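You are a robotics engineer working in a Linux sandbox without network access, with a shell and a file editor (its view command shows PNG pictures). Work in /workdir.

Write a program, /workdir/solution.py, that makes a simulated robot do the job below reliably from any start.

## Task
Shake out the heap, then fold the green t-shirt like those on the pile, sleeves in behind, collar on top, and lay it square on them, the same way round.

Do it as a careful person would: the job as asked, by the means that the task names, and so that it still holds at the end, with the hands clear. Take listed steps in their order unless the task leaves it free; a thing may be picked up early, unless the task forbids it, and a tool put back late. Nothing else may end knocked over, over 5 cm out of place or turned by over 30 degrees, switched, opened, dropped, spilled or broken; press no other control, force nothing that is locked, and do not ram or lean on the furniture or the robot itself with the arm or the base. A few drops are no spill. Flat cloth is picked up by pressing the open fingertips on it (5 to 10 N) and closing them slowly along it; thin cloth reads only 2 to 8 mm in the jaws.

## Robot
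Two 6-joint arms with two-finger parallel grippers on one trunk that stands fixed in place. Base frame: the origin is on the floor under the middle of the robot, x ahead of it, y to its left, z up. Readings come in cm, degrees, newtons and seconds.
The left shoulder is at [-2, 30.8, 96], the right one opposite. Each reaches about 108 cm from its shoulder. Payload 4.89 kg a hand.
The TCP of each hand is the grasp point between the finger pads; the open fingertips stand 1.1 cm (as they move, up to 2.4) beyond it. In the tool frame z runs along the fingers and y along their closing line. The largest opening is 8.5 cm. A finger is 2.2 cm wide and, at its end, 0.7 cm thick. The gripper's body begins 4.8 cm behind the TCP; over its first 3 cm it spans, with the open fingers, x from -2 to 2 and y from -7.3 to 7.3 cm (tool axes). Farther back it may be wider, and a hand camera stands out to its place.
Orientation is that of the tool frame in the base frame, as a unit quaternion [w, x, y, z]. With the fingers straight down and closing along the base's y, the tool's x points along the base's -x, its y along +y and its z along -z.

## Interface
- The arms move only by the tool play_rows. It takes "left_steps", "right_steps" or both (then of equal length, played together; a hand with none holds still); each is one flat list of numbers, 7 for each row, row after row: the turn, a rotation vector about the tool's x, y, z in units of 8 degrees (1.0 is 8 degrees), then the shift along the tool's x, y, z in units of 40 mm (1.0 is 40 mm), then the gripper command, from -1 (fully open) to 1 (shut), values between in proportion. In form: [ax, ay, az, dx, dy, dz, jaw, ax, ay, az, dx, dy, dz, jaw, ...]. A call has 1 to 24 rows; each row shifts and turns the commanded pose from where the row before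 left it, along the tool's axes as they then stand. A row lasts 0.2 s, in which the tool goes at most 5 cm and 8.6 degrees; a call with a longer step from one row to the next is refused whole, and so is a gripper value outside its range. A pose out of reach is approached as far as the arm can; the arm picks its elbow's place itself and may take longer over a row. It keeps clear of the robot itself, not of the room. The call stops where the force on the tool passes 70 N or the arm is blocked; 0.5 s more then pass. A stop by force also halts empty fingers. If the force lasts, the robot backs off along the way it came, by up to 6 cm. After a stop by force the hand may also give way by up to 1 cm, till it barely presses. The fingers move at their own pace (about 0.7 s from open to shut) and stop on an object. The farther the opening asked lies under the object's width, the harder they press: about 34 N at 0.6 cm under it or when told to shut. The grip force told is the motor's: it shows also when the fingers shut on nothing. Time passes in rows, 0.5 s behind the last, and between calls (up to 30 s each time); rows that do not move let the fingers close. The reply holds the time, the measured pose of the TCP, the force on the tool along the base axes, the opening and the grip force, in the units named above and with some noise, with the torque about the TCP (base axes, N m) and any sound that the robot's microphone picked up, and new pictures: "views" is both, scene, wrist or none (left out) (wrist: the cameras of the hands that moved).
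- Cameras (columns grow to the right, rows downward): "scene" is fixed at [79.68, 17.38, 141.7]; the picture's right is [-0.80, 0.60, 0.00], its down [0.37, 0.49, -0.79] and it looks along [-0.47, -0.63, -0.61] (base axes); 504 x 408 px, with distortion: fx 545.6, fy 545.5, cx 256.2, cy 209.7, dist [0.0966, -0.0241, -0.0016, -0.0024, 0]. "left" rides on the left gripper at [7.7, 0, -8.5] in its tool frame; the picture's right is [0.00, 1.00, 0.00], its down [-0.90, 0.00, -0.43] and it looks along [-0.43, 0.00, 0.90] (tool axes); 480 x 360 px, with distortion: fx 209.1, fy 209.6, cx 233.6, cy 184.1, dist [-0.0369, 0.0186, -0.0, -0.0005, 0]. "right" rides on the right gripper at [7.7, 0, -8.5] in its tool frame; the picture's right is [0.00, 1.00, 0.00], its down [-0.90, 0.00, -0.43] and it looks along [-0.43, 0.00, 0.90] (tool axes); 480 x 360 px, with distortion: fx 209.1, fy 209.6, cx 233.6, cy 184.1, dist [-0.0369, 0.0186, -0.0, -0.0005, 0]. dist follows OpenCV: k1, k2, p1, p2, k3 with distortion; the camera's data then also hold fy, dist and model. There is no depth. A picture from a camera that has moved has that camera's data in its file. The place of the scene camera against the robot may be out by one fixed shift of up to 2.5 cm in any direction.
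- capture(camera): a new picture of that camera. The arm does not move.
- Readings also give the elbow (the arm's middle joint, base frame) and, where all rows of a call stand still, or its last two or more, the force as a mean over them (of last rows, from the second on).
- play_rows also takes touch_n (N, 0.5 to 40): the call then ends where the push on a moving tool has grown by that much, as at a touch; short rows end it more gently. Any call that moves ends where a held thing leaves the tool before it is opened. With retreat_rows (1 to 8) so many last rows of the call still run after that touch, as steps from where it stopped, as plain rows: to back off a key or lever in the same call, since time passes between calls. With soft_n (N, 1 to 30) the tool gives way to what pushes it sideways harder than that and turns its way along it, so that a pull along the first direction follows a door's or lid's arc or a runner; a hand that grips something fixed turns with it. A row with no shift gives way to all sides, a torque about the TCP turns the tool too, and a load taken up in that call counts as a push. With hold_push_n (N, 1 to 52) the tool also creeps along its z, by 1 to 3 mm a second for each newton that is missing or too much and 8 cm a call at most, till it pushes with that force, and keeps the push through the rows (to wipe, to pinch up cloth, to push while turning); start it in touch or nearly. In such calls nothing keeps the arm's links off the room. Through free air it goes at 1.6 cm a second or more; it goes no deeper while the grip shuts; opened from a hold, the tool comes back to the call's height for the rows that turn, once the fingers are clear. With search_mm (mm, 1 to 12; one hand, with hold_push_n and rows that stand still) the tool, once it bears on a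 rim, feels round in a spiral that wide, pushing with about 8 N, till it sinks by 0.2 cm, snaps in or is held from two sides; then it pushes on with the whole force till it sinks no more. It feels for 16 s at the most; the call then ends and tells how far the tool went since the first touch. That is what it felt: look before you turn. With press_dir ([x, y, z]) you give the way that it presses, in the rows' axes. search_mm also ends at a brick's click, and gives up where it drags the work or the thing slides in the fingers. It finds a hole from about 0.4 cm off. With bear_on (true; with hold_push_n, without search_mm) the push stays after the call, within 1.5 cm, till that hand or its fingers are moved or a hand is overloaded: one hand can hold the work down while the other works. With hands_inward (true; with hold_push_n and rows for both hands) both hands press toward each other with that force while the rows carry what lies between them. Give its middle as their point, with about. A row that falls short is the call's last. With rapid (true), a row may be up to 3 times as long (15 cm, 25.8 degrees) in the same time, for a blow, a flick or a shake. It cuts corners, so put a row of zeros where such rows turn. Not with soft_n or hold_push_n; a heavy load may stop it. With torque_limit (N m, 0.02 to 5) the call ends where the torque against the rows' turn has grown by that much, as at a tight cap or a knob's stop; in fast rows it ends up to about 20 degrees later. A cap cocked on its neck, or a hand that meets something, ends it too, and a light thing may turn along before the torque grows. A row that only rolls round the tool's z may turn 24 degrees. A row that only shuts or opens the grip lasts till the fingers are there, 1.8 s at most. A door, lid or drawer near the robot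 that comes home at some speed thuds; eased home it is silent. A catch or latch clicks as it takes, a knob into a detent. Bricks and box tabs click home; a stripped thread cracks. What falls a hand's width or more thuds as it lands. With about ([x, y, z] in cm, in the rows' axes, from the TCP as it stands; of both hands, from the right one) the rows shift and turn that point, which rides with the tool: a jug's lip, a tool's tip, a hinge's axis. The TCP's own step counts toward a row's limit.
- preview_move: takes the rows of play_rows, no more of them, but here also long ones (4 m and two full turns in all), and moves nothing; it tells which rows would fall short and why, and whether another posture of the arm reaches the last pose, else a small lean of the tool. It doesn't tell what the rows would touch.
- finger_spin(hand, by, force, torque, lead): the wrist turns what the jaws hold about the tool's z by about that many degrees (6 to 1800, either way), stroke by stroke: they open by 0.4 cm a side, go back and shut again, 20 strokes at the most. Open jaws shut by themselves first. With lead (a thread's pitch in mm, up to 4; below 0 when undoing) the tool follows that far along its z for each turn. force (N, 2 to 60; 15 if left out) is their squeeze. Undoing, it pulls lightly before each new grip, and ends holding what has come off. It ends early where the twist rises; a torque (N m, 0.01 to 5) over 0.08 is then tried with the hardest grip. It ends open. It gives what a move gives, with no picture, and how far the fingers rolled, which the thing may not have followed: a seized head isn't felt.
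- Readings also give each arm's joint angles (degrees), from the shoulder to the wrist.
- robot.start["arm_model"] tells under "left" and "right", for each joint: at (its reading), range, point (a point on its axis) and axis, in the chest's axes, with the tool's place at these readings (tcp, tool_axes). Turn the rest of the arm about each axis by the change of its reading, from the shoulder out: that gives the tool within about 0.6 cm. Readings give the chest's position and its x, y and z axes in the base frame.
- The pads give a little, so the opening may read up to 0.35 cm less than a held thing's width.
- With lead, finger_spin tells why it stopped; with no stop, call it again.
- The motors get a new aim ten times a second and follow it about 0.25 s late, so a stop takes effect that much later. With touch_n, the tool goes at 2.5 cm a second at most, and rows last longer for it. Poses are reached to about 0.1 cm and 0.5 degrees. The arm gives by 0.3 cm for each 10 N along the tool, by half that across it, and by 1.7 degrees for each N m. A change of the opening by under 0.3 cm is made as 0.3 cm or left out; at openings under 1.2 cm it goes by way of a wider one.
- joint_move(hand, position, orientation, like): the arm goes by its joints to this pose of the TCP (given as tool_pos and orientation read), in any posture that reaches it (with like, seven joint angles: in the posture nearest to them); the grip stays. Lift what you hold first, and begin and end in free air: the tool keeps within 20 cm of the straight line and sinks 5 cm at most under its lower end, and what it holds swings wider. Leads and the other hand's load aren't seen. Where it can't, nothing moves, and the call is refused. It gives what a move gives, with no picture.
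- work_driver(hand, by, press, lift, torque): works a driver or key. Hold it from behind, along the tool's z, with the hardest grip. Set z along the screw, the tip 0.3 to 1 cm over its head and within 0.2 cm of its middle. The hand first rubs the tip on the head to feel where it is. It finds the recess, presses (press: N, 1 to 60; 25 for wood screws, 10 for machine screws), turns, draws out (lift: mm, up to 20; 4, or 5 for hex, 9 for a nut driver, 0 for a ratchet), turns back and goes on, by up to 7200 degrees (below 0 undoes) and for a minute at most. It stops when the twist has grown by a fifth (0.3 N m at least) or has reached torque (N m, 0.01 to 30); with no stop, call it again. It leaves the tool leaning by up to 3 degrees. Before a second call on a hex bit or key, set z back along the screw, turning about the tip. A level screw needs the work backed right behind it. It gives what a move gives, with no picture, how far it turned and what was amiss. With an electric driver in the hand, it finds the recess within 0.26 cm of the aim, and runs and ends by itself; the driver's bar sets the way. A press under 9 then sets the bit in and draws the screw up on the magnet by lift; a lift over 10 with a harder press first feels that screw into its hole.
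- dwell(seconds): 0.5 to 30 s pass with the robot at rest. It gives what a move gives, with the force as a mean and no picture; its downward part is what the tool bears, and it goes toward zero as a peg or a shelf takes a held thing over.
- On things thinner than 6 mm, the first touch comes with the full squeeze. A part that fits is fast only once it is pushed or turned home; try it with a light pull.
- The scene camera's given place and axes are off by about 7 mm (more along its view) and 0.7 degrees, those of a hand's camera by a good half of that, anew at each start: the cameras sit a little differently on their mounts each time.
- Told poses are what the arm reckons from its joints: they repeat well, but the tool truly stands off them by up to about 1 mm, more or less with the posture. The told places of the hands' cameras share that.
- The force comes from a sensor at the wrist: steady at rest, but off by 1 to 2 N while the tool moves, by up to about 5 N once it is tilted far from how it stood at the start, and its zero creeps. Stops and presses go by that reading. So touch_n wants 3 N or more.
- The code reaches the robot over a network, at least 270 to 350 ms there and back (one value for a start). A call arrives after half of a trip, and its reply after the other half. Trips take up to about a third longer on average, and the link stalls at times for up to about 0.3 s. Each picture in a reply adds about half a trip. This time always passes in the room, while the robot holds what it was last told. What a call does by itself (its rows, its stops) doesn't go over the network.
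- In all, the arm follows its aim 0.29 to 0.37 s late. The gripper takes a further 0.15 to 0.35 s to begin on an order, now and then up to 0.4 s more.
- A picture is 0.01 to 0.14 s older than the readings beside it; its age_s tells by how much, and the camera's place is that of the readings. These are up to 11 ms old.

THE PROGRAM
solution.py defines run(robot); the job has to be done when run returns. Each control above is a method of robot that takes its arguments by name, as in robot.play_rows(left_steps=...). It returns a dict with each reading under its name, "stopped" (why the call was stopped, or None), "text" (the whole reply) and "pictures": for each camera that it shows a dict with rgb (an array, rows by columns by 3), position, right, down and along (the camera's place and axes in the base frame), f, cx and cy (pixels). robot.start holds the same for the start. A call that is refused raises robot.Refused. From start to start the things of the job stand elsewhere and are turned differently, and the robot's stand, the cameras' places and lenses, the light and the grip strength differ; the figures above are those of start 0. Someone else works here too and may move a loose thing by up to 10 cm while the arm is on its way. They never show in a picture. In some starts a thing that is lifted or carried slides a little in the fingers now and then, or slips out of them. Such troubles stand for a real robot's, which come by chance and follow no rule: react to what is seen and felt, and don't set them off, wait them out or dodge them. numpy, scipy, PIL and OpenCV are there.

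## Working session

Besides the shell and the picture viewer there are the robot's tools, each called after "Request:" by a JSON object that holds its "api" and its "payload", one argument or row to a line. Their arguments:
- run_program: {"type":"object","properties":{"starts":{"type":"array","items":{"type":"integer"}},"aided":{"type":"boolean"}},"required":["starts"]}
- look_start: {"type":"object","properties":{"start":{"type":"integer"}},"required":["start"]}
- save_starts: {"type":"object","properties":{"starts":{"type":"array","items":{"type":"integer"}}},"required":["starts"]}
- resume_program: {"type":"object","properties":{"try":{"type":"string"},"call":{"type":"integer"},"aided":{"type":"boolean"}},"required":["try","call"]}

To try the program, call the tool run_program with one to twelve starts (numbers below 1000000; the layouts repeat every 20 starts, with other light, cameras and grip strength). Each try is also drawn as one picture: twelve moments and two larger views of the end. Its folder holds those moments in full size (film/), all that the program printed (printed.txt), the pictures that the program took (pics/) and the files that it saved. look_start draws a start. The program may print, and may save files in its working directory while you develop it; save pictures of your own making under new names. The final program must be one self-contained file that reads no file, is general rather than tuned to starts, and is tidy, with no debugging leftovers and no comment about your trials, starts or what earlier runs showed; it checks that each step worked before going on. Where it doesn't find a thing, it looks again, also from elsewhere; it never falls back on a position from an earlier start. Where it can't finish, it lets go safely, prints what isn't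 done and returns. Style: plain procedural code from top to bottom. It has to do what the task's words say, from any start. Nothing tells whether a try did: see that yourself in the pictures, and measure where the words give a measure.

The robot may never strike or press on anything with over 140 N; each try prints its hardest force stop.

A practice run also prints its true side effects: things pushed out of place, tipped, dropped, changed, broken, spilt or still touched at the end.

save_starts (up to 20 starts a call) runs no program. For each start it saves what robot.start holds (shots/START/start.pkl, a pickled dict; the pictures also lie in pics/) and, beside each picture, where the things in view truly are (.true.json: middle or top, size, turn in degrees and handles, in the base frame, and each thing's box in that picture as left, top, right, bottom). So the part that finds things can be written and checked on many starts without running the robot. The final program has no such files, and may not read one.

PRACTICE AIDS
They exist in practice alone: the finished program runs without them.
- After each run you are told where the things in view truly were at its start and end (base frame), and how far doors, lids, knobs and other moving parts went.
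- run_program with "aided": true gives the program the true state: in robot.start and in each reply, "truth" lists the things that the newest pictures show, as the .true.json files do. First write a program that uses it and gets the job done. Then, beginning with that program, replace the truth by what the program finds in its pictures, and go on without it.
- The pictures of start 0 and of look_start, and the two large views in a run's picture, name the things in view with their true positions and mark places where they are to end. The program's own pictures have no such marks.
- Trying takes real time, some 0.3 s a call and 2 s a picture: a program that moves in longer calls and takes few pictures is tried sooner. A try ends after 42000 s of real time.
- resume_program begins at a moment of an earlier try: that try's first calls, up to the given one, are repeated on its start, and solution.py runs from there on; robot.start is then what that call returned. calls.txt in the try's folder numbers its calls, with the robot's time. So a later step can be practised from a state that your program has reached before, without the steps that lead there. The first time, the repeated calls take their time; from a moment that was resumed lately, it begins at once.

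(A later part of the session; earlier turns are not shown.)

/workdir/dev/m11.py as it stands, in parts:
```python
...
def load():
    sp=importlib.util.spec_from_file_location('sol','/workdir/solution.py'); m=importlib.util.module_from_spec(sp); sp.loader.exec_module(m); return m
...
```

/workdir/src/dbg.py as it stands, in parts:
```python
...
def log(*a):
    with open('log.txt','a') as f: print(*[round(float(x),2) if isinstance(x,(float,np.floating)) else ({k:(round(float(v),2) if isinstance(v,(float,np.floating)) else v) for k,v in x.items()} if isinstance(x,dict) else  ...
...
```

Request:
{"api": "run_program", "payload": {
  "starts": [704,720,743,773,789,816,838,846,870,885,911,922],
  "aided": true
}}

```text
start 704: the program ran to its end; ended at 1000 s after 345 calls; force stops 0; side effects: none; picture: runs/025_start704/film.png
truly, at the start (base frame, cm): green t-shirt middle [71.1, -4.3, 78.1], its own corners (two of the hem, then the upper outer ends) [[84.3, -4.0, 74.3], [69.6, -6.8, 74.2], [80.4, 6.6, 74.2], [79.8, -10.7, 74.1]], the middle of its top edge [58.0, -2.2, 74.8], 13% lying open
truly, at the end (base frame, cm): green t-shirt middle [56.3, -1.7, 76.8], its own corners (two of the hem, then the upper outer ends) [[75.5, 22.6, 75.5], [61.7, -4.8, 78.6], [47.5, 3.5, 74.1], [49.7, -15.7, 74.4]], the middle of its top edge [45.7, -6.4, 74.2], 23% lying open; folded green t-shirt middle [56.6, 51.8, 77.8], turned -93.0 degrees; folded green t-shirt middle [56.9, 52.1, 75.9], turned -94.0 degrees; shirt board middle [57.1, 52.0, 74.4], turned -94.0 degrees
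The shirt is not folded neatly on the pile: the shirt has not fallen open.

start 720: the program ran to its end; ended at 851 s after 289 calls; force stops 0; side effects: none; picture: runs/025_start720/film.png
truly, at the start (base frame, cm): green t-shirt middle [56.3, -37.7, 78.1], its own corners (two of the hem, then the upper outer ends) [[69.4, -39.4, 74.3], [54.4, -40.0, 74.2], [67.2, -28.4, 74.2], [64.0, -45.4, 74.1]], the middle of its top edge [43.7, -33.6, 74.7], 13% lying open; folded green t-shirt middle [50.5, 28.8, 77.8], turned -78.0 degrees
truly, at the end (base frame, cm): green t-shirt middle [50.1, 27.5, 80.1], its own corners (two of the hem, then the upper outer ends) [[63.2, 29.1, 79.0], [63.7, 25.1, 80.3], [54.4, 34.4, 79.8], [55.9, 24.4, 78.9]], the middle of its top edge [67.1, 31.6, 79.0], 28% lying open

start 743: the program ran to its end; ended at 166 s after 71 calls; force stops 0; side effects: pile board was pushed out of place; picture: runs/025_start743/film.png
truly, at the start (base frame, cm): green t-shirt middle [56.8, 19.2, 78.1], its own corners (two of the hem, then the upper outer ends) [[68.8, 13.8, 74.3], [54.3, 17.6, 74.2], [69.8, 25.0, 74.1], [61.9, 9.7, 74.1]], the middle of its top edge [45.8, 26.8, 74.8], 13% lying open
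truly, at the end (base frame, cm): green t-shirt middle [56.8, 19.2, 78.1], its own corners (two of the hem, then the upper outer ends) [[68.8, 13.8, 74.3], [54.3, 17.6, 74.2], [69.8, 25.0, 74.1], [61.9, 9.7, 74.1]], the middle of its top edge [45.8, 26.8, 74.8], 13% lying open; folded green t-shirt middle [40.7, 77.1, 77.8], turned -89.0 degrees; folded green t-shirt middle [41.0, 77.4, 75.9], turned -91.0 degrees; shirt board middle [41.2, 77.2, 74.4], turned -90.0 degrees
The shirt is not folded neatly on the pile: there is no room to spread the shirt.
The pile is not back where it stood: the pile is not back in its place.

start 773: the program ran to its end; ended at 1029 s after 372 calls; force stops 0; side effects: none; picture: runs/025_start773/film.png
truly, at the start (base frame, cm): green t-shirt middle [78.5, -20.5, 78.1], its own corners (two of the hem, then the upper outer ends) [[91.1, -24.3, 74.3], [76.3, -22.4, 74.2], [90.8, -13.1, 74.2], [84.8, -29.3, 74.1]], the middle of its top edge [66.7, -14.4, 74.8], 13% lying open; folded green t-shirt middle [67.8, 44.6, 77.8], turned -76.0 degrees; folded green t-shirt middle [68.0, 45.0, 75.9], turned -77.0 degrees; shirt board middle [68.3, 44.9, 74.4], turned -76.0 degrees
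truly, at the end (base frame, cm): green t-shirt middle [62.6, -9.2, 76.5], its own corners (two of the hem, then the upper outer ends) [[64.9, -13.3, 74.1], [56.8, -21.8, 75.1], [83.4, 16.2, 74.8], [53.8, -15.2, 74.1]], the middle of its top edge [73.0, -17.1, 74.9], 26% lying open
The shirt is not folded neatly on the pile: the shirt has not fallen open.

start 789: the program ran to its end; ended at 981 s after 340 calls; force stops 0; side effects: none; picture: runs/025_start789/film.png
truly, at the start (base frame, cm): green t-shirt middle [51.3, -4.8, 78.1], its own corners (two of the hem, then the upper outer ends) [[63.8, -8.8, 74.3], [49.1, -6.7, 74.2], [63.7, 2.4, 74.1], [57.4, -13.7, 74.1]], the middle of its top edge [39.6, 1.5, 74.8], 13% lying open
truly, at the end (base frame, cm): green t-shirt middle [46.2, 55.5, 80.2], its own corners (two of the hem, then the upper outer ends) [[60.6, 57.4, 79.0], [62.4, 53.3, 79.1], [49.9, 59.5, 79.7], [52.3, 50.0, 78.9]], the middle of its top edge [62.6, 59.9, 79.1], 26% lying open; folded green t-shirt middle [47.4, 56.3, 77.8], turned -78.0 degrees; folded green t-shirt middle [47.7, 56.7, 75.9], turned -79.0 degrees; shirt board middle [47.9, 56.5, 74.4], turned -78.0 degrees

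start 816: the program ran to its end; ended at 1056 s after 365 calls; force stops 0; side effects: pile board is still touched; picture: runs/025_start816/film.png
truly, at the start (base frame, cm): green t-shirt middle [71.1, -1.0, 78.1], its own corners (two of the hem, then the upper outer ends) [[84.0, 1.4, 74.3], [70.0, -3.7, 74.2], [78.6, 11.1, 74.1], [80.7, -6.0, 74.1]], the middle of its top edge [57.8, -1.0, 74.8], 13% lying open
truly, at the end (base frame, cm): green t-shirt middle [64.6, 63.5, 80.0], its own corners (two of the hem, then the upper outer ends) [[78.6, 60.7, 78.9], [74.3, 53.8, 79.1], [71.0, 66.1, 80.0], [69.9, 57.1, 78.9]], the middle of its top edge [81.4, 57.0, 79.0], 28% lying open; shirt board middle [66.3, 63.1, 74.4], turned -108.0 degrees

start 838: the program ran to its end; ended at 1035 s after 376 calls; force stops 0; side effects: none; picture: runs/025_start838/film.png
truly, at the start (base frame, cm): green t-shirt middle [64.5, -12.3, 78.1], its own corners (two of the hem, then the upper outer ends) [[76.7, -17.2, 74.3], [62.1, -14.0, 74.2], [77.4, -6.1, 74.2], [70.0, -21.6, 74.1]], the middle of its top edge [53.3, -5.1, 74.8], 13% lying open
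truly, at the end (base frame, cm): green t-shirt middle [67.0, -3.6, 74.2], its own corners (two of the hem, then the upper outer ends) [[80.6, -34.4, 59.4], [50.3, -11.7, 74.7], [82.1, 33.3, 74.8], [39.4, -19.1, 74.1]], the middle of its top edge [51.8, 16.6, 74.2], 61% lying open; folded green t-shirt middle [51.5, 46.7, 77.8], turned -78.0 degrees; folded green t-shirt middle [51.8, 47.1, 75.9], turned -80.0 degrees; shirt board middle [52.0, 46.9, 74.4], turned -79.0 degrees
The shirt is not folded neatly on the pile: the shirt has fallen open the wrong way round.

start 846: the program ran to its end; ended at 744 s after 260 calls; force stops 0; side effects: none; picture: runs/025_start846/film.png
truly, at the start (base frame, cm): green t-shirt middle [61.1, 2.9, 78.1], its own corners (two of the hem, then the upper outer ends) [[74.0, 0.6, 74.3], [59.1, 0.7, 74.2], [72.3, 11.7, 74.1], [68.4, -5.1, 74.1]], the middle of its top edge [48.6, 7.5, 74.8], 13% lying open
truly, at the end (base frame, cm): green t-shirt middle [55.2, 66.9, 80.1], its own corners (two of the hem, then the upper outer ends) [[70.9, 65.6, 79.0], [67.6, 58.9, 79.0], [61.5, 68.8, 80.5], [59.8, 60.0, 78.9]], the middle of its top edge [72.3, 64.4, 79.0], 27% lying open; folded green t-shirt middle [56.3, 67.2, 77.8], turned -99.0 degrees; shirt board middle [56.9, 67.3, 74.4], turned -100.0 degrees

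start 870: the program ran to its end; ended at 982 s after 373 calls; force stops 0; side effects: none; picture: runs/025_start870/film.png
truly, at the start (base frame, cm): green t-shirt middle [63.0, 11.0, 78.1], its own corners (two of the hem, then the upper outer ends) [[75.5, 6.9, 74.3], [60.7, 9.1, 74.2], [75.4, 18.1, 74.1], [69.1, 2.0, 74.1]], the middle of its top edge [51.3, 17.4, 74.8], 13% lying open
truly, at the end (base frame, cm): green t-shirt middle [50.6, 8.0, 77.0], its own corners (two of the hem, then the upper outer ends) [[47.1, 13.7, 75.6], [75.6, 26.5, 74.6], [44.4, 6.8, 77.0], [56.2, 7.0, 74.1]], the middle of its top edge [52.1, 6.7, 74.9], 19% lying open; folded green t-shirt middle [52.8, 65.2, 77.8], turned -107.0 degrees; folded green t-shirt middle [53.2, 65.5, 75.9], turned -108.0 degrees; shirt board middle [53.3, 65.2, 74.4], turned -108.0 degrees
The shirt is not folded neatly on the pile: the cloth is not in the fingers.

start 885: the program ran to its end; ended at 1033 s after 352 calls; force stops 0; side effects: none; picture: runs/025_start885/film.png
truly, at the start (base frame, cm): green t-shirt middle [55.5, -36.8, 78.1], its own corners (two of the hem, then the upper outer ends) [[68.7, -36.5, 74.3], [54.0, -39.3, 74.2], [64.9, -26.0, 74.2], [64.2, -43.3, 74.1]], the middle of its top edge [42.4, -34.6, 74.8], 13% lying open; folded green t-shirt middle [49.9, 24.9, 77.8], turned -97.0 degrees; folded green t-shirt middle [50.3, 25.2, 75.9], turned -99.0 degrees; shirt board middle [50.4, 25.0, 74.4], turned -98.0 degrees
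truly, at the end (base frame, cm): green t-shirt middle [49.3, 24.5, 80.1], its own corners (two of the hem, then the upper outer ends) [[63.0, 24.3, 79.4], [63.4, 17.3, 78.9], [54.2, 29.1, 79.7], [54.0, 18.7, 78.9]], the middle of its top edge [66.9, 23.4, 79.0], 27% lying open

start 911: the program ran to its end; ended at 626 s after 218 calls; force stops 0; side effects: none; picture: runs/025_start911/film.png
truly, at the start (base frame, cm): green t-shirt middle [60.8, 13.3, 78.1], its own corners (two of the hem, then the upper outer ends) [[73.5, 16.9, 74.3], [59.9, 10.5, 74.2], [67.2, 26.1, 74.2], [70.8, 9.2, 74.1]], the middle of its top edge [47.5, 12.2, 74.8], 13% lying open
truly, at the end (base frame, cm): green t-shirt middle [45.3, 70.3, 80.1], its own corners (two of the hem, then the upper outer ends) [[61.7, 72.7, 79.0], [53.4, 61.4, 80.7], [50.8, 69.3, 80.7], [51.1, 66.0, 79.0]], the middle of its top edge [61.9, 68.4, 79.0], 28% lying open; folded green t-shirt middle [46.6, 69.9, 77.8], turned -97.0 degrees; folded green t-shirt middle [46.9, 70.2, 75.9], turned -99.0 degrees; shirt board middle [47.1, 70.0, 74.4], turned -98.0 degrees

start 922: the program ran to its end; ended at 1051 s after 387 calls; force stops 0; side effects: pile board was pushed out of place; picture: runs/025_start922/film.png
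truly, at the start (base frame, cm): green t-shirt middle [74.8, -9.2, 78.1], its own corners (two of the hem, then the upper outer ends) [[88.0, -9.1, 74.3], [73.2, -11.7, 74.2], [84.3, 1.4, 74.1], [83.4, -15.8, 74.1]], the middle of its top edge [61.7, -6.8, 74.8], 13% lying open
truly, at the end (base frame, cm): green t-shirt middle [57.5, 12.4, 79.9], its own corners (two of the hem, then the upper outer ends) [[62.6, -3.1, 79.0], [53.9, -3.0, 79.0], [63.9, 10.4, 79.8], [54.1, 5.6, 78.9]], the middle of its top edge [60.1, -4.4, 79.6], 28% lying open; shirt board middle [57.7, 10.9, 74.4], turned -170.0 degrees; folded green t-shirt middle [57.9, 11.1, 75.9], turned -170.0 degrees; folded green t-shirt middle [57.4, 11.4, 77.8], turned -169.0 degrees
```

```bash
cd /workdir; cut -c1-260 runs/025_start743/log.txt | head -60; grep -E "SURVEY|PUSH" runs/023_start443/log.txt | cut -c1-330
```

```text
felt t 19.5 | l [49.57, 78.89, 79.79] F[-0.1, 0.2, -0.2] gap 8.53 g 0.0 j -54.0 | r [50.2, -23.0, 131.18] F[0.1, 0.2, -0.1] gap 8.53 g 0.1 j 6.3
felt t 30.4 | l [52.97, 50.12, 75.03] F[0.4, 0.0, 1.6] gap 8.53 g 0.2 j -26.2 | r [50.19, -23.03, 131.17] F[0.0, -0.2, 0.0] gap 8.53 g 0.0 j 6.3
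  pile {'middle': array([49.51, 79.48]), 'angle': 13.24, 'size': array([33.92, 27.15]), 'fullness': 0.98} (array([66.46, 83.36]), np.float64(13.27758752681251)) (np.float64(0.925), np.float64(0.15), np.float32(56.78593)) ([49.7, 80.0, 77.8], 13.0)
SURVEY {'table': 73.93, 'walls': array([103.96, 153.09]), 'right_edge': 0.09, 'loaded': False, 'pile': {'middle': array([49.51, 79.48]), 'angle': np.float64(13.238622602587615), 'size': array([33.92, 27.15]), 'fullness': np.float64(0.9824093785191097)}, 'shirt
PUSH from [49.51 79.48 13.24] to [ 44.    92.09 -90.  ] via [42. 77.  0.]
down t 49.2 | l [73.97, 75.7, 75.28] F[-0.5, 0.2, 0.5] gap 8.53 g 0.1 j -21.7 | r [47.96, -35.02, 115.92] F[-0.2, 0.1, 0.4] gap 8.53 g 0.0 j -9.2
CASE inspect
pushed t 52.8 | l [61.6, 67.7, 75.25] F[5.1, 0.9, 0.1] gap 8.53 g 0.2 j -34.9 | r [47.97, -35.01, 115.92] F[-0.4, -0.1, 0.3] gap 8.53 g 0.0 j -9.2
  pile {'middle': array([40.49, 76.67]), 'angle': 1.46, 'size': array([34.02, 27.13]), 'fullness': 0.99} (array([57.8 , 76.91]), np.float64(1.2497766951090625)) (np.float64(0.925), np.float64(0.175), np.float32(57.34536)) ([40.7, 77.1, 77.8], 1.0)
PUSH from [40.49 76.67  1.46] to [ 44.    92.09 -90.  ] via None
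MISHAP fold_shirt: there is no room to spread the shirt t 58.0 | l [48.04, 77.03, 118.16] F[-0.3, -0.1, -0.3] gap 8.53 g 0.1 j -50.0 | r [47.96, -35.0, 115.93] F[-0.2, 0.3, -0.1] gap 8.53 g 0.1 j -9.1
   T  own [[68.8, 13.8, 74.3], [54.3, 17.6, 74.2], [69.8, 25.0, 74.1], [61.9, 9.7, 74.1]] neck [45.8, 26.8, 74.8] open 0.13 top 86.2 corners [[46.4, 15.6, 79.4], [64.9, 7.9, 75.5], [67.8, 28.4, 74.1], [47.3, 28.3, 74.5]]
  pile {'middle': array([40.49, 76.63]), 'angle': 1.29, 'size': array([33.98, 27.  ]), 'fullness': 0.99} (array([57.78, 77.01]), np.float64(1.2426433683992855)) (np.float64(0.925), np.float64(0.125), np.float32(57.60669)) ([40.7, 77.1, 77.8], 1.0)
PUSH from [40.49 76.63  1.29] to [ 44.    92.09 -90.  ] via None
MISHAP fold_shirt: there is no room to spread the shirt t 71.5 | l [46.28, 76.68, 118.27] F[-0.4, 0.4, 0.0] gap 8.53 g 0.2 j -51.2 | r [47.97, -34.97, 115.93] F[-0.3, 0.4, 0.0] gap 8.53 g 0.0 j -9.2
   T  own [[68.8, 13.8, 74.3], [54.3, 17.6, 74.2], [69.8, 25.0, 74.1], [61.9, 9.7, 74.1]] neck [45.8, 26.8, 74.8] open 0.13 top 86.2 corners [[46.4, 15.6, 79.4], [64.9, 7.9, 75.5], [67.8, 28.4, 74.1], [47.3, 28.3, 74.5]]
  pile {'middle': array([40.45, 76.63]), 'angle': 1.37, 'size': array([34.03, 27.01]), 'fullness': 0.99} (array([57.75, 77.08]), np.float64(1.3665757527153346)) (np.float64(0.925), np.float64(0.175), np.float32(57.336517)) ([40.7, 77.1, 77.8], 1.0)
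PUSH from [40.45 76.63  1.37] to [ 44.    92.09 -90.  ] via None
MISHAP fold_shirt: there is no room to spread the shirt t 84.8 | l [46.72, 76.47, 118.32] F[0.2, 0.4, 0.0] gap 8.53 g 0.1 j -51.1 | r [47.96, -35.01, 115.92] F[-0.3, 0.6, 0.0] gap 8.53 g 0.1 j -9.2
   T  own [[68.8, 13.8, 74.3], [54.3, 17.6, 74.2], [69.8, 25.0, 74.1], [61.9, 9.7, 74.1]] neck [45.8, 26.8, 74.8] open 0.13 top 86.2 corners [[46.4, 15.6, 79.4], [64.9, 7.9, 75.5], [67.8, 28.4, 74.1], [47.3, 28.3, 74.5]]
  pile {'middle': array([40.48, 76.62]), 'angle': 1.57, 'size': array([33.98, 27.04]), 'fullness': 0.99} (array([57.76, 77.08]), np.float64(1.4727268904333641)) (np.float64(0.925), np.float64(0.175), np.float32(57.377193)) ([40.7, 77.1, 77.8], 1.0)
PUSH from [40.48 76.62  1.57] to [ 44.    92.09 -90.  ] via None
MISHAP fold_shirt: there is no room to spread the shirt t 98.9 | l [46.82, 76.61, 118.12] F[-0.1, 0.2, -0.1] gap 8.53 g 0.0 j -51.1 | r [47.96, -35.01, 115.92] F[-0.3, 0.3, 0.0] gap 8.53 g 0.0 j -9.2
   T  own [[68.8, 13.8, 74.3], [54.3, 17.6, 74.2], [69.8, 25.0, 74.1], [61.9, 9.7, 74.1]] neck [45.8, 26.8, 74.8] open 0.13 top 86.2 corners [[46.4, 15.6, 79.4], [64.9, 7.9, 75.5], [67.8, 28.4, 74.1], [47.3, 28.3, 74.5]]
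  pile {'middle': array([40.48, 76.68]), 'angle': 1.39, 'size': array([33.99, 27.14]), 'fullness': 0.98} (array([57.75, 77.06]), np.float64(1.317189370702181)) (np.float64(0.95), np.float64(0.2), np.float32(57.42659)) ([40.7, 77.1, 77.8], 1.0)
PUSH from [40.48 76.68  1.39] to [ 44.    92.09 -90.  ] via None
MISHAP fold_shirt: there is no room to spread the shirt t 113.0 | l [46.67, 76.41, 118.06] F[-0.1, -0.1, 0.0] gap 8.53 g 0.0 j -50.8 | r [47.96, -35.01, 115.92] F[0.0, 0.1, -0.1] gap 8.53 g 0.1 j -9.2
   T  own [[68.8, 13.8, 74.3], [54.3, 17.6, 74.2], [69.8, 25.0, 74.1], [61.9, 9.7, 74.1]] neck [45.8, 26.8, 74.8] open 0.13 top 86.2 corners [[46.4, 15.6, 79.4], [64.9, 7.9, 75.5], [67.8, 28.4, 74.1], [47.3, 28.3, 74.5]]
  pile {'middle': array([40.49, 76.62]), 'angle': 1.37, 'size': array([33.99, 27.04]), 'fullness': 0.99} (array([57.75, 77.12]), np.float64(1.4797808616835937)) (np.float64(0.875), np.float64(0.2), np.float32(57.318108)) ([40.7, 77.1, 77.8], 1.0)
PUSH from [40.49 76.62  1.37] to [ 44.    92.09 -90.  ] via None
MISHAP fold_shirt: there is no room to spread the shirt t 126.5 | l [46.5, 76.74, 118.27] F[0.2, 0.2, -0.1] gap 8.53 g 0.1 j -51.0 | r [47.97, -34.97, 115.93] F[0.1, -0.1, 0.0] gap 8.53 g 0.0 j -9.2
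   T  own [[68.8, 13.8, 74.3], [54.3, 17.6, 74.2], [69.8, 25.0, 74.1], [61.9, 9.7, 74.1]] neck [45.8, 26.8, 74.8] open 0.13 top 86.2 corners [[46.4, 15.6, 79.4], [64.9, 7.9, 75.5], [67.8, 28.4, 74.1], [47.3, 28.3, 74.5]]
  pile {'middle': array([40.48, 76.68]), 'angle': 1.33, 'size': array([34.01, 27.1 ]), 'fullness': 0.98} (array([57.73, 76.96]), np.float64(1.3504133308821338)) (np.float64(0.9), np.float64(0.175), np.float32(57.319958)) ([40.7, 77.1, 77.8], 1.0)
PUSH from [40.48 76.68  1.33] to [ 44.    92.09 -90.  ] via None
MISHAP fold_shirt: there is no room to spread the shirt t 140.5 | l [46.8, 76.51, 118.01] F[-0.1, 0.1, 0.0] gap 8.53 g 0.1 j -50.9 | r [47.96, -35.01, 115.92] F[-0.1, 0.4, 0.2] gap 8.53 g 0.2 j -9.2
   T  own [[68.8, 13.8, 74.3], [54.3, 17.6, 74.2], [69.8, 25.0, 74.1], [61.9, 9.7, 74.1]] neck [45.8, 26.8, 74.8] open 0.13 top 86.2 corners [[46.4, 15.6, 79.4], [64.9, 7.9, 75.5], [67.8, 28.4, 74.1], [47.3, 28.3, 74.5]]
  pile {'middle': array([40.47, 76.68]), 'angle': 1.28, 'size': array([34.01, 27.1 ]), 'fullness': 0.98} (array([57.73, 76.95]), np.float64(1.3091010390456859)) (np.float64(0.925), np.float64(0.2), np.float32(57.24682)) ([40.7, 77.1, 77.8], 1.0)
PUSH from [40.47 76.68  1.28] to [ 44.    92.09 -90.  ] via None
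MISHAP fold_shirt: there is no room to spread the shirt t 153.8 | l [46.59, 76.74, 118.19] F[-0.4, -0.3, 0.0] gap 8.53 g 0.0 j -51.3 | r [47.96, -35.04, 115.92] F[-0.1, 0.0, 0.4] gap 8.53 g 0.0 j -9.2
   T  own [[68.8, 13.8, 74.3], [54.3, 17.6, 74.2], [69.8, 25.0, 74.1], [61.9, 9.7, 74.1]] neck [45.8, 26.8, 74.8] open 0.13 top 86.2 corners [[46.4, 15.6, 79.4], [64.9, 7.9, 75.5], [67.8, 28.4, 74.1], [47.3, 28.3, 74.5]]
PUSH from [40.47 76.68  1.28] to [49.51 79.48 13.24] via None
MISHAP return_pile: the pile is not back in its place t 158.3 | l [48.01, 61.95, 115.83] F[0.2, 0.1, -0.5] gap 8.53 g 0.0 j -42.0 | r [47.95, -35.03, 115.92] F[-0.3, -0.1, 0.3] gap 8.53 g 0.2 j -9.2
   T  own [[68.8, 13.8, 74.3], [54.3, 17.6, 74.2], [69.8, 25.0, 74.1], [61.9, 9.7, 74.1]] neck [45.8, 26.8, 74.8] open 0.13 top 86.2 corners [[46.4, 15.6, 79.4], [64.9, 7.9, 75.5], [67.8, 28.4, 74.1], [47.3, 28.3, 74.5]]
  pile {'middle': array([40.48, 76.62]), 'angle': 1.37, 'size': array([33.98, 27.04]), 'fullness': 0.99} (array([57.76, 77.  ]), np.float64(1.2844039212535563)) (np.float64(0.95), np.float64(0.175), np.float32(57.279675)) ([40.7, 77.1, 77.8], 1.0)
PUSH from [40.48 76.62  1.37] to [49.51 79.48 13.24] via None
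MISHAP return_pile: the pile is not back in its place t 161.1 | l [46.52, 76.7, 118.13] F[0.0, 0.3, -0.2] gap 8.53 g 0.0 j -51.1 | r [47.98, -34.97, 115.93] F[0.3, 0.2, 0.3] gap 8.53 g 0.0 j -9.2
   T  own [[68.8, 13.8, 74.3], [54.3, 17.6, 74.2], [69.8, 25.0, 74.1], [61.9, 9.7, 74.1]] neck [45.8, 26.8, 74.8] open 0.13 top 86.2 corners [[46.4, 15.6, 79.4], [64.9, 7.9, 75.5], [67.8, 28.4, 74.1], [47.3, 28.3, 74.5]]
END t 165.5 | l [48.0, 61.99, 115.93] F[0.1, 0.2, -0.3] gap 8.53 g 0.1 j -42.2 | r [47.97, -34.99, 115.92] F[-0.3, 0.3, 0.2] gap 8.53 g 0.0 j -9.2
SURVEY {'table': 73.99, 'walls': array([103.15, 152.37]), 'right_edge': -0.63, 'loaded': False, 'pile': {'middle': array([48.44, 79.59]), 'angle': np.float64(12.784215692591536), 'size': array([34.39, 27.61]), 'fullness': np.float64(0.9827122518292083)}, 'shirt': array([56.4 , 18.37]), 'pile_top': 78.75, 'near_edge': 23.15, 'cle
PUSH from [48.44 79.59 12.78] to [ 44.    91.37 -90.  ] via [51. 74.  0.]
PUSH from [51.1  73.13  0.66] to [ 44.    91.37 -90.  ] via [ 69.  74. -30.]
PUSH from [ 67.57  73.84 -28.83] to [ 44.    91.37 -90.  ] via [ 44.    91.37 -90.  ]
PUSH from [ 43.48  92.97 -88.37] to [ 44.    57.44 -90.  ] via [ 44.    57.44 -90.  ]
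PUSH from [ 44.63  58.01 -88.71] to [48.44 79.59 12.78] via [ 54  29 -70]
PUSH from [ 53.95  29.67 -65.69] to [48.44 79.59 12.78] via [ 48  41 -50]
PUSH from [ 45.61  41.44 -46.31] to [48.44 79.59 12.78] via [48.44 79.59 12.78]
```

```bash
cd /workdir; cat > dev/cyc.py <<'EOF'
import sys,re,ast,numpy as np
for d in sys.argv[1:]:
    print('==',d); line=''
    for l in open(d+'/log.txt'):
        if l.startswith('CASE'): print(' ',l.strip())
        elif l.startswith('   T hang'):
            own=np.array(ast.literal_eval(re.search(r'own (\[\[.*?\]\])',l).group(1))); neck=ast.literal_eval(re.search(r'neck (\[.*?\])',l).group(1))
            z=dict(zip(['H2','H1','S1','S2','N'],list(own[:,2])+[neck[2]]))
            if 'hang' not in line: line+=' hang '+' '.join(f'{k}:{v:.0f}' for k,v in z.items())
        elif l.startswith('TIP'): m=re.search(r'\[(.*?)\]',l); line+=' tip '+(m.group(1).split()[-1] if m else 'None')
        elif l.startswith('air'): line+=' g'+l.split()[-5]
        elif l.startswith('DIAG'): line+=' D '+' '.join(re.sub(r'\[.*?\]','',l).split()[1:])
        elif l.startswith('  spread'): line+=' [spread '+' '.join(re.sub(r'\[.*?\]','',l).split()[1:])+']'
        elif l.startswith('   neck'): line+=' '+l.strip()
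        elif l.startswith(('MISHAP','END','CUT')): print('  ',line,'->',l.split('|')[0].strip()[:90]); line=''
EOF
python3 dev/cyc.py runs/025_start{704,720,773,789,816,838,846,870,885,911,922}
```

```text
== runs/025_start704
  CASE inspect
    hang H2:96 H1:118 S1:172 S2:102 N:135 tip 95.96 g0.29 D 138.77 1 1.0 neck [ 0.63 -0.29] turn -2.87 out [-0.18  0.29] [1.61 1.11] rough 0.0 -> MISHAP fold_shirt: forced t 340.9
    hang H2:103 H1:107 S1:145 S2:131 N:166 tip 101.46 g0.29 D 335.32 1 0.62 -> MISHAP fold_shirt: the shirt has not fallen open t 488.9
    hang H2:169 H1:137 S1:99 S2:114 N:104 tip 98.46 g0.4 D 244.53 -1 0.74 -> MISHAP fold_shirt: the shirt has not fallen open t 598.6
    hang H2:98 H1:115 S1:162 S2:115 N:150 tip 97.46 g0.25 D 251.78 -1 0.58 -> MISHAP fold_shirt: the shirt has not fallen open t 700.5
    hang H2:169 H1:132 S1:99 S2:119 N:105 tip 96.96 g0.36 D 180.52 -1 0.52 -> MISHAP fold_shirt: the shirt has not fallen open t 810.3
    hang H2:101 H1:116 S1:163 S2:119 N:153 tip 97.96 g0.29 D 119.23 1 0.73 -> MISHAP fold_shirt: the shirt has not fallen open t 911.3
    -> END t 1000.2
== runs/025_start720
  CASE ('side hold', 'left')
    hang H2:97 H1:120 S1:173 S2:104 N:137 tip 97.45 g0.36 D 136.48 1 0.97 -> MISHAP fold_shirt: forced slip t 206.3
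    hang H2:171 H1:128 S1:95 S2:118 N:103 tip 93.95 g0.16 D 225.03 -1 0.97 -> MISHAP fold_shirt: the shirt has not fallen open t 320.0
    hang H2:91 H1:115 S1:172 S2:102 N:137 tip 91.95 g0.2 D 183.65 -1 0.69 -> MISHAP fold_shirt: the shirt has not fallen open t 421.0
    hang H2:173 H1:127 S1:91 S2:116 N:102 tip 89.95 g0.29 D 228.53 -1 0.95 -> MISHAP fold_shirt: the shirt has not fallen open t 525.9
    hang H2:91 H1:114 S1:172 S2:103 N:138 tip 91.45 g0.29 D 130.33 1 1.0 neck [0.06 0.17] turn 0.94 out [-0.32 -0.18] [0.8  0.74] rough 0.88 -> END t 851.2
== runs/025_start773
  CASE ('over', 'left')
    hang H2:97 H1:120 S1:174 S2:104 N:138 tip 97.48 g0.24 D 135.18 1 1.0 -> MISHAP fold_shirt: forced slip t 310.9
    hang H2:134 H1:163 S1:150 S2:128 N:162 tip 85.48 g0.0 tip 85.98 g0.0 tip 85.98 g0.0 -> MISHAP fold_shirt: the cloth is not in the fingers t 465.0
    hang H2:134 H1:165 S1:150 S2:127 N:162 tip 85.48 g0.0 tip 85.48 g0.0 tip 85.48 g0.0 -> MISHAP fold_shirt: the cloth is not in the fingers t 594.8
    hang H2:133 H1:161 S1:151 S2:126 N:162 tip 121.48 g0.0 tip 121.48 g0.0 tip 120.98 g0.0 -> MISHAP fold_shirt: the cloth is not in the fingers t 726.5
    hang H2:99 H1:109 S1:152 S2:123 N:160 tip 98.98 g0.16 D 180.42 -1 0.54 -> MISHAP fold_shirt: the shirt has not fallen open t 827.6
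    hang H2:171 H1:131 S1:94 S2:117 N:101 tip 94.48 g0.24 D 226.19 -1 0.96 -> MISHAP fold_shirt: the shirt has not fallen open t 935.7
    -> END t 1028.3
== runs/025_start789
  CASE ('over', 'right')
    hang H2:98 H1:119 S1:174 S2:104 N:137 tip 97.99 g0.32 D 135.73 1 1.0 -> MISHAP fold_shirt: forced slip t 320.9
    hang H2:127 H1:144 S1:148 S2:122 N:142 tip 121.49 g0.23 D 225.86 -1 0.63 -> MISHAP fold_shirt: the shirt has not fallen open t 441.6
    hang H2:118 H1:97 S1:102 S2:170 N:134 tip 97.49 g0.0 tip 96.99 g0.0 tip 96.49 g0.0 -> MISHAP fold_shirt: the cloth is not in the fingers t 570.4
    hang H2:118 H1:95 S1:102 S2:170 N:134 tip 95.99 g0.4 D 136.8 1 0.97 -> MISHAP fold_shirt: the shirt has fallen open the wrong way round t 677.1
    [spread 137.08 0.98 1] hang H2:93 H1:116 S1:170 S2:102 N:136 tip 93.49 g0.2 D 136.3 1 0.99 neck [-0.65  0.19] turn 0.72 out [ 0.55 -0.64] [ 0.5  -0.27] rough 1.38 -> END t 981.3
== runs/025_start816
  CASE inspect
    hang H2:96 H1:119 S1:172 S2:103 N:135 tip 96.48 g0.37 D 138.58 1 1.0 neck [ 0.26 -0.81] turn -1.11 out [-2.07 -0.57] [1.43 0.8 ] rough 0.38 -> MISHAP fold_shirt: forced t 307.1
    hang H2:104 H1:111 S1:149 S2:127 N:164 tip 104.48 g0.22 D 4.02 -1 0.53 -> MISHAP fold_shirt: the shirt has not fallen open t 444.9
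    hang H2:169 H1:136 S1:100 S2:116 N:106 tip 102.48 g0.37 D 250.18 -1 0.68 -> MISHAP fold_shirt: the shirt has not fallen open t 547.1
    hang H2:102 H1:113 S1:157 S2:128 N:164 tip 102.48 g0.37 D 180.97 -1 0.58 -> MISHAP fold_shirt: the shirt has not fallen open t 645.5
    hang H2:168 H1:129 S1:97 S2:121 N:106 tip 96.98 g0.22 D 105.14 1 0.7 -> MISHAP fold_shirt: the shirt has not fallen open t 747.4
    hang H2:94 H1:117 S1:170 S2:104 N:137 tip 94.48 g0.18 D 135.04 1 0.95 neck [ 0.64 -1.36] turn -4.01 out [-0.23 -0.65] [1.92 1.09] rough 0.06 -> CUT
== runs/025_start838
  CASE ('side hold', 'right')
    hang H2:97 H1:120 S1:173 S2:104 N:137 tip 97.03 g0.29 D 135.16 1 1.0 -> MISHAP fold_shirt: forced slip t 197.9
    hang H2:112 H1:97 S1:115 S2:159 N:151 tip 97.53 g0.2 D 160.88 -1 0.79 -> MISHAP fold_shirt: the shirt has not fallen open t 317.4
    hang H2:127 H1:170 S1:119 S2:95 N:104 tip 90.53 g0.0 tip 92.53 g0.0 tip 95.53 g0.0 -> MISHAP fold_shirt: the cloth is not in the fingers t 448.0
    hang H2:126 H1:170 S1:118 S2:94 N:104 tip 92.03 g0.0 tip 94.03 g0.0 tip 84.53 g0.0 -> MISHAP fold_shirt: the cloth is not in the fingers t 577.1
    hang H2:127 H1:170 S1:119 S2:95 N:104 tip 95.53 g0.12 D 195.27 1 0.7 -> MISHAP fold_shirt: the shirt has not fallen open t 681.1
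    hang H2:111 H1:96 S1:115 S2:161 N:152 tip 95.53 -> MISHAP fold_shirt: stopped in row 1 (right hand): the held thing left the tool; the comman
    hang H2:116 H1:99 S1:114 S2:162 N:148 tip 99.03 g0.16 D 123.06 1 0.92 -> MISHAP fold_shirt: the shirt has fallen open the wrong way round t 889.5
    [spread 123.01 0.96 1] hang H2:95 H1:118 S1:170 S2:103 N:136 tip 94.53 g0.2 D 137.13 1 1.0 -> MISHAP fold_shirt: the shirt has fallen open the wrong way round t 975.9
    -> END t 1034.8
== runs/025_start846
  CASE ('cross hang', 'right')
    hang H2:96 H1:119 S1:173 S2:103 N:136 tip 97.02 g0.44 D 136.84 1 1.0 -> MISHAP fold_shirt: forced slip t 233.4
    hang H2:117 H1:143 S1:148 S2:114 N:134 tip 113.02 g0.28 D 121.46 1 0.67 -> MISHAP fold_shirt: the shirt has not fallen open t 338.6
    hang H2:116 H1:96 S1:103 S2:173 N:136 tip 96.02 g0.2 D 136.99 1 1.0 -> MISHAP fold_shirt: the shirt has fallen open the wrong way round t 441.0
    [spread 137.11 1.0 1] hang H2:94 H1:118 S1:170 S2:103 N:136 tip 95.02 g0.32 D 136.15 1 0.99 neck [-0.26 -0.23] turn -1.0 out [ 0.13 -1.12] [1.34 0.18] rough 0.12 -> END t 744.4
== runs/025_start870
  CASE ('high', 'left')
    -> MISHAP fold_shirt: forced slip t 109.0
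    hang H2:121 H1:98 S1:106 S2:171 N:137 tip 97.47 g0.21 D 137.14 1 0.74 -> MISHAP fold_shirt: the shirt has not fallen open t 195.8
    hang H2:129 H1:174 S1:117 S2:97 N:103 tip 99.47 g0.36 D 241.42 -1 0.68 -> MISHAP fold_shirt: the shirt has not fallen open t 296.1
    hang H2:111 H1:99 S1:122 S2:156 N:159 tip 99.47 g0.29 D 164.24 -1 0.56 -> MISHAP fold_shirt: the shirt has not fallen open t 395.4
    hang H2:128 H1:172 S1:115 S2:94 N:101 tip 92.97 g0.08 tip 93.97 g0.08 tip 92.47 g0.0 -> MISHAP fold_shirt: the cloth is not in the fingers t 531.5
    hang H2:127 H1:172 S1:114 S2:94 N:100 tip 91.97 g0.0 tip 90.97 g0.0 tip 90.47 g0.0 -> MISHAP fold_shirt: the cloth is not in the fingers t 656.4
    hang H2:129 H1:171 S1:114 S2:94 N:100 tip 92.47 g0.0 tip 91.97 g0.0 tip 89.97 g0.0 -> MISHAP fold_shirt: the cloth is not in the fingers t 786.4
    hang H2:129 H1:172 S1:114 S2:94 N:100 tip 83.97 g0.0 tip 83.47 g0.0 tip 84.47 g0.0 -> MISHAP fold_shirt: the cloth is not in the fingers t 914.5
    -> END t 981.6
== runs/025_start885
  CASE ('over', 'left', 'right')
    hang H2:96 H1:119 S1:173 S2:103 N:136 tip 96.51 g0.31 D 138.11 1 1.0 -> MISHAP fold_shirt: forced slip t 305.1
    hang H2:99 H1:106 S1:145 S2:128 N:164 tip 99.51 g0.37 D 355.07 1 0.57 -> MISHAP fold_shirt: the shirt has not fallen open t 457.9
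    hang H2:173 H1:127 S1:94 S2:119 N:103 tip 87.01 g0.0 tip 86.01 g0.0 tip 86.51 g0.0 -> MISHAP fold_shirt: the cloth is not in the fingers t 593.9
    hang H2:173 H1:127 S1:92 S2:118 N:103 tip 90.01 g0.15 D 223.92 -1 0.92 -> MISHAP fold_shirt: the shirt has not fallen open t 696.9
    hang H2:92 H1:116 S1:171 S2:101 N:135 tip 92.51 g0.25 D 139.19 1 1.0 neck [-0.29  0.78] turn 1.66 out [ 0.04 -0.14] [1.22 1.35] rough 7.25 -> END t 1032.4
== runs/025_start911
  CASE find_fold_line
    hang H2:96 H1:119 S1:172 S2:102 N:135 tip 96.46 g0.32 D 137.77 1 1.0 -> MISHAP fold_shirt: forced t 224.1
    [spread 246.74 0.64 -1] hang H2:144 H1:116 S1:109 S2:150 N:133 tip 109.46 g0.24 D 127.91 1 0.65 -> MISHAP fold_shirt: the shirt has not fallen open t 307.9
    hang H2:92 H1:115 S1:173 S2:101 N:135 tip 92.46 g0.36 D 139.09 1 1.0 neck [ 0.11 -0.03] turn -1.07 out [-0.08 -0.91] [1.11 1.54] rough 3.88 -> END t 625.8
== runs/025_start922
  CASE ('cross hang', 'left')
    hang H2:97 H1:120 S1:173 S2:104 N:137 tip 97.47 g0.32 D 135.55 1 1.0 -> MISHAP fold_shirt: forced slip t 230.8
    hang H2:139 H1:123 S1:119 S2:148 N:137 tip 121.97 g0.0 tip 121.97 g0.0 tip 121.97 g0.0 -> MISHAP fold_shirt: the cloth is not in the fingers t 362.0
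    hang H2:140 H1:120 S1:117 S2:150 N:135 tip 116.47 g0.0 tip 116.47 g0.0 tip 116.47 g0.0 -> MISHAP fold_shirt: the cloth is not in the fingers t 495.1
    hang H2:140 H1:119 S1:116 S2:150 N:135 tip 115.47 g0.0 tip 114.97 g0.0 tip 114.97 g0.0 -> MISHAP fold_shirt: the cloth is not in the fingers t 628.0
    hang H2:139 H1:118 S1:114 S2:149 N:134 tip 113.47 g0.0 tip 113.47 g0.16 D 114.12 -1 0.6 -> MISHAP fold_shirt: the shirt has not fallen open t 741.1
    hang H2:92 H1:117 S1:170 S2:100 N:133 tip 93.47 g0.24 D 140.21 1 1.0 neck [-0.28 -0.41] turn -1.06 out [ 0.25 -0.12] [0.96 1.26] rough 0.0 -> CUT
```

```bash
cd /workdir; cat dev/geo.py; cat > dev/v13.py <<'EOF'
import sys,glob,os,json,re,ast,numpy as np
# lists the hang views (triples of right pictures) with the log's truth and estimate
def hangs(d):
    fs=[f for f in sorted(glob.glob(d+'/pics/*_right.json')) if 'true' not in f]
    fs=[f for f in fs if json.load(open(f))['position'][2]<128 and int(os.path.basename(f)[:3])>12]
    T=[];L=open(d+'/log.txt').read().split('\n')
    for i,l in enumerate(L):
        if l.startswith('high'): hold=np.array(ast.literal_eval(re.search(r'l (\[.*?\])',l).group(1)))
        if l.startswith('SURVEY'): sv=l
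        if l.startswith('  pile'): pile=l
        if l.startswith('TIP'):
            t=L[i-1]; own=np.array(ast.literal_eval(re.search(r'own (\[\[.*?\]\])',t).group(1))) if 'own' in t else None
            m=re.search(r'\[(.*?)\]',l); tip=np.array(m.group(1).split(),float) if m else None
            g=[x for x in L[i+1:i+6] if x.startswith('air')]; g=float(g[0].split()[-5]) if g else None
            pm=np.array(re.search(r"'middle': array\(\[(.*?)\]",pile).group(1).split(','),float); pa=float(re.search(r"'angle': ([-0-9.]+)",pile).group(1))
            T.append(dict(hold=hold,own=own,tip=tip,g=g,pile={'middle':pm,'angle':pa,'size':np.array([34.5,27.3])},files=[f[:-4]+'png' for f in fs[3*len(T):3*len(T)+3]]))
    return T
if __name__=='__main__':
    for d in sys.argv[1:]:
        for k,t in enumerate(hangs(d)):
            o=t['own']; print(d[5:],k,[os.path.basename(f)[:3] for f in t['files']],'tip',t['tip'],'low',o[o[:,2].argmin()] if o is not None else None,'g',t['g'],'pile',t['pile']['middle'])
EOF
python3 dev/v13.py runs/025_start{773,789,838,870,885,922}
```

```text
import numpy as np, cv2, pickle, json
def K_of(p): return np.array([[p['f'],0,p['cx']],[0,p.get('fy',p['f']),p['cy']],[0,0,1.]])
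def Rc(p): return np.array([p['right'],p['down'],p['along']],float)
def project(p,P):
    P=np.asarray(P,float).reshape(-1,3)
    c=(P-np.array(p['position']))@Rc(p).T
    z=np.maximum(c[:,2],1e-3)
    x=c[:,0]/z;y=c[:,1]/z
    k1,k2,p1,p2,k3=p['dist']; r2=np.minimum(x*x+y*y,4)
    g=1+k1*r2+k2*r2*r2+k3*r2**3
    xd=x*g+2*p1*x*y+p2*(r2+2*x*x); yd=y*g+p1*(r2+2*y*y)+2*p2*x*y
    uv=np.stack([xd*p['f']+p['cx'],yd*p.get('fy',p['f'])+p['cy']],1)
    uv[(c[:,2]<=1)|(x*x+y*y>3.9)]=-1000
    return uv
def rays(p,uv):
    n=cv2.undistortPoints(np.asarray(uv,float).reshape(-1,1,2),K_of(p),np.array(p['dist'],float)).reshape(-1,2)
    return np.c_[n,np.ones(len(n))]@Rc(p)
def on_plane(p,uv,z):
    d=rays(p,uv); o=np.array(p['position']); return o+d*((z-o[2])/d[:,2])[:,None]
def ortho(p,z,x0=10,x1=120,y0=-70,y1=130,s=4):
    xs=np.arange(x1,x0,-1/s); ys=np.arange(y1,y0,-1/s)
    X,Y=np.meshgrid(xs,ys,indexing='ij')
    uv=project(p,np.stack([X.ravel(),Y.ravel(),np.full(X.size,z)],1)).astype(np.float32).reshape(*X.shape,2)
    return cv2.remap(p['rgb'],uv[...,0],uv[...,1],cv2.INTER_LINEAR)
def loadpic(path):
    p=json.load(open(path.replace('.png','.json'))); p['rgb']=cv2.imread(path)[...,::-1].copy(); return p
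025_start773 0 ['063', '065', '068'] tip [65.52 -2.72 97.48] low [66.3 -2.7 97.3] g 0.24 pile [55.55 60.94]
025_start773 1 ['168', '170', '172'] tip [45.83 25.6  85.48] low [ 63.3  -6.8 127.9] g 0.0 pile [55.17 60.81]
025_start773 2 ['180', '182', '184'] tip [45.41 25.67 85.98] low [ 63.2  -6.8 127.9] g 0.0 pile [55.17 60.81]
025_start773 3 ['192', '194', '196'] tip [45.18 25.63 85.98] low [ 63.3  -6.9 127.9] g 0.0 pile [55.17 60.81]
025_start773 4 ['225', '227', '229'] tip [45.34 26.24 85.48] low [ 56.7   1.7 126.9] g 0.0 pile [55.18 60.82]
025_start773 5 ['237', '239', '241'] tip [45.31 26.39 85.48] low [ 56.7   1.5 126.9] g 0.0 pile [55.18 60.82]
025_start773 6 ['248', '251', '253'] tip [45.32 26.37 85.48] low [ 56.8   1.5 126.9] g 0.0 pile [55.18 60.82]
025_start773 7 ['280', '282', '284'] tip [ 57.32  -3.48 121.48] low [ 58.1   3.4 125.5] g 0.0 pile [55.11 60.83]
025_start773 8 ['292', '294', '296'] tip [ 57.67  -3.08 121.48] low [ 57.9   3.4 125.5] g 0.0 pile [55.11 60.83]
025_start773 9 ['306', '308', '310'] tip [ 57.39  -3.33 120.98] low [ 57.9   3.6 125.5] g 0.0 pile [55.11 60.83]
025_start773 10 ['337', '339', '341'] tip [62.99 -3.11 98.98] low [63.7 -1.2 99.1] g 0.16 pile [55.27 60.88]
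025_start773 11 ['380', '382', '384'] tip [62.1  -3.51 94.48] low [63.1 -3.  94.4] g 0.24 pile [55.15 60.87]
025_start789 0 ['064', '067', '069'] tip [55.49  9.25 97.99] low [55.8  9.7 97.6] g 0.32 pile [50.92 69.02]
025_start789 1 ['171', '173', '175'] tip [ 62.65   3.78 121.49] low [ 64.9   6.1 122.5] g 0.23 pile [51.84 69.08]
025_start789 2 ['210', '212', '214'] tip [69.28 -5.48 97.49] low [70.  -5.3 96.9] g 0.0 pile [51.77 69.17]
025_start789 3 ['222', '224', '226'] tip [70.19 -5.04 96.99] low [71.5 -4.7 96.5] g 0.0 pile [51.77 69.17]
025_start789 4 ['234', '236', '238'] tip [69.46 -5.27 96.49] low [70.4 -5.1 95.7] g 0.0 pile [51.77 69.17]
025_start789 5 ['266', '268', '270'] tip [61.46 -5.99 95.99] low [61.5 -5.9 95.2] g 0.4 pile [51.77 69.17]
025_start789 6 ['304', '306', '308'] tip [63.99 -0.57 93.49] low [64.1 -0.6 92.9] g 0.2 pile [51.77 69.14]
025_start838 0 ['064', '066', '068'] tip [60.86 -4.55 97.03] low [60.9 -5.2 97.4] g 0.29 pile [51.78 63.82]
025_start838 1 ['123', '125', '127'] tip [65.46  4.02 97.53] low [65.5  3.8 97.4] g 0.2 pile [51.77 63.81]
025_start838 2 ['165', '167', '169'] tip [73.84  4.77 90.53] low [70.8  4.4 94.7] g 0.0 pile [51.78 63.87]
025_start838 3 ['177', '179', '181'] tip [66.69 -3.89 92.53] low [71.9  4.  94.1] g 0.0 pile [51.78 63.87]
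025_start838 4 ['189', '191', '193'] tip [63.26 -6.57 95.53] low [71.9  3.1 94.2] g 0.0 pile [51.78 63.87]
025_start838 5 ['222', '224', '226'] tip [68.31 -0.86 92.03] low [71.8 -0.1 94. ] g 0.0 pile [51.76 63.87]
025_start838 6 ['234', '236', '238'] tip [63.68 -4.27 94.03] low [71.9  0.6 93.7] g 0.0 pile [51.76 63.87]
025_start838 7 ['246', '248', '250'] tip [64.38  0.47 84.53] low [ 43.5 -15.2 101.6] g 0.0 pile [51.76 63.87]
025_start838 8 ['277', '280', '282'] tip [65.69 -3.61 95.53] low [73.3  6.2 95.3] g 0.12 pile [51.76 63.87]
025_start838 9 ['321', '323', '326'] tip [71.15 -2.42 95.53] low [71.8 -1.9 95.7] g None pile [51.78 63.87]
025_start838 10 ['356', '358', '361'] tip [61.72 -1.55 99.03] low [65.5 -1.2 99.3] g 0.16 pile [51.78 63.87]
025_start838 11 ['392', '394', '396'] tip [65.27 -1.09 94.53] low [64.2 -2.2 95.1] g 0.2 pile [51.78 63.87]
025_start870 0 ['079', '082', '084'] tip [62.99  8.14 97.47] low [62.4  7.7 97.5] g 0.21 pile [51.69 83.23]
025_start870 1 ['123', '125', '128'] tip [65.46  4.53 99.47] low [68.9 20.  96.6] g 0.36 pile [51.67 83.22]
025_start870 2 ['164', '166', '168'] tip [70.03 22.06 99.47] low [71.2 23.7 99.1] g 0.29 pile [51.67 83.22]
025_start870 3 ['203', '205', '208'] tip [64.43  8.92 92.97] low [70.6 18.6 94.5] g 0.08 pile [51.64 83.19]
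025_start870 4 ['215', '217', '220'] tip [63.74  7.75 93.97] low [70.7 18.3 94.5] g 0.08 pile [51.64 83.19]
025_start870 5 ['227', '229', '231'] tip [64.25  8.7  92.47] low [70.8 18.6 94.4] g 0.0 pile [51.64 83.19]
025_start870 6 ['260', '262', '264'] tip [65.8  11.14 91.97] low [69.3 17.8 94.1] g 0.0 pile [51.72 83.22]
025_start870 7 ['271', '273', '275'] tip [67.71 12.97 90.97] low [69.7 17.7 93.9] g 0.0 pile [51.72 83.22]
025_start870 8 ['283', '285', '287'] tip [65.95 11.25 90.47] low [70.2 18.1 93.2] g 0.0 pile [51.72 83.22]
025_start870 9 ['314', '316', '318'] tip [62.22 11.51 92.47] low [72.2 17.9 94.3] g 0.0 pile [51.67 83.22]
025_start870 10 ['326', '328', '330'] tip [62.06 10.94 91.97] low [71.9 17.5 93.9] g 0.0 pile [51.67 83.22]
025_start870 11 ['337', '340', '342'] tip [64.07 12.74 89.97] low [71.1 17.5 93.8] g 0.0 pile [51.67 83.22]
025_start870 12 ['369', '371', '373'] tip [76.7  27.39 83.97] low [68.2 10.1 94. ] g 0.0 pile [51.68 83.18]
025_start870 13 ['380', '383', '385'] tip [68.09 27.63 83.47] low [67.9 13.2 92.7] g 0.0 pile [51.68 83.18]
025_start870 14 ['392', '394', '396'] tip [66.9  22.48 84.47] low [69.1 13.4 92.7] g 0.0 pile [51.68 83.18]
025_start885 0 ['064', '066', '068'] tip [61.29 -2.91 96.51] low [61.  -3.1 96. ] g 0.31 pile [51.62 60.51]
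025_start885 1 ['178', '180', '182'] tip [60.99 -1.11 99.51] low [62.  -0.6 99. ] g 0.37 pile [51.64 60.33]
025_start885 2 ['219', '221', '223'] tip [71.09 19.08 87.01] low [59.2  9.9 94. ] g 0.0 pile [51.64 60.45]
025_start885 3 ['231', '233', '235'] tip [67.86 16.07 86.01] low [58.9  8.3 92.9] g 0.0 pile [51.64 60.45]
025_start885 4 ['243', '245', '247'] tip [68.09 16.2  86.51] low [59.1  8.2 92.6] g 0.0 pile [51.64 60.45]
025_start885 5 ['275', '277', '279'] tip [58.8   6.96 90.01] low [58.9  5.3 91.8] g 0.15 pile [51.57 60.42]
025_start885 6 ['316', '318', '321'] tip [68.83 -0.67 92.51] low [68.7 -0.3 92. ] g 0.25 pile [51.65 60.46]
025_start922 0 ['057', '059', '062'] tip [63.46 -0.57 97.47] low [63.1 -0.7 96.8] g 0.32 pile [51.5  73.77]
025_start922 1 ['135', '137', '139'] tip [ 61.52  -4.44 121.97] low [ 68.1  10.3 118.9] g 0.0 pile [51.58 73.79]
025_start922 2 ['147', '149', '152'] tip [ 61.51  -4.4  121.97] low [ 68.   10.3 118.9] g 0.0 pile [51.58 73.79]
025_start922 3 ['159', '162', '164'] tip [ 61.54  -4.42 121.97] low [ 68.   10.3 118.9] g 0.0 pile [51.58 73.79]
025_start922 4 ['195', '197', '199'] tip [ 66.34   2.99 116.47] low [ 71.5   8.5 116.7] g 0.0 pile [51.58 73.81]
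025_start922 5 ['207', '209', '211'] tip [ 66.61   3.2  116.47] low [ 71.5   8.2 116.7] g 0.0 pile [51.58 73.81]
025_start922 6 ['218', '221', '223'] tip [ 65.78   2.51 116.47] low [ 71.2   7.9 116.6] g 0.0 pile [51.58 73.81]
025_start922 7 ['251', '253', '255'] tip [ 68.46   1.38 115.47] low [ 71.    5.1 115.9] g 0.0 pile [51.58 73.74]
025_start922 8 ['265', '267', '269'] tip [ 61.92  -1.1  114.97] low [ 71.    5.1 115.8] g 0.0 pile [51.58 73.74]
025_start922 9 ['276', '279', '281'] tip [ 62.18  -0.96 114.97] low [ 70.9   5.1 115.8] g 0.0 pile [51.58 73.74]
025_start922 10 ['308', '310', '312'] tip [ 66.29   0.34 113.47] low [ 71.1   4.  114.2] g 0.0 pile [51.52 73.8 ]
025_start922 11 ['320', '322', '324'] tip [ 65.9    0.33 113.47] low [ 70.8   4.1 114. ] g 0.16 pile [51.52 73.8 ]
025_start922 12 ['358', '360', '362'] tip [68.26  1.92 93.47] low [68.9  2.1 92.1] g 0.24 pile [51.56 73.75]
```

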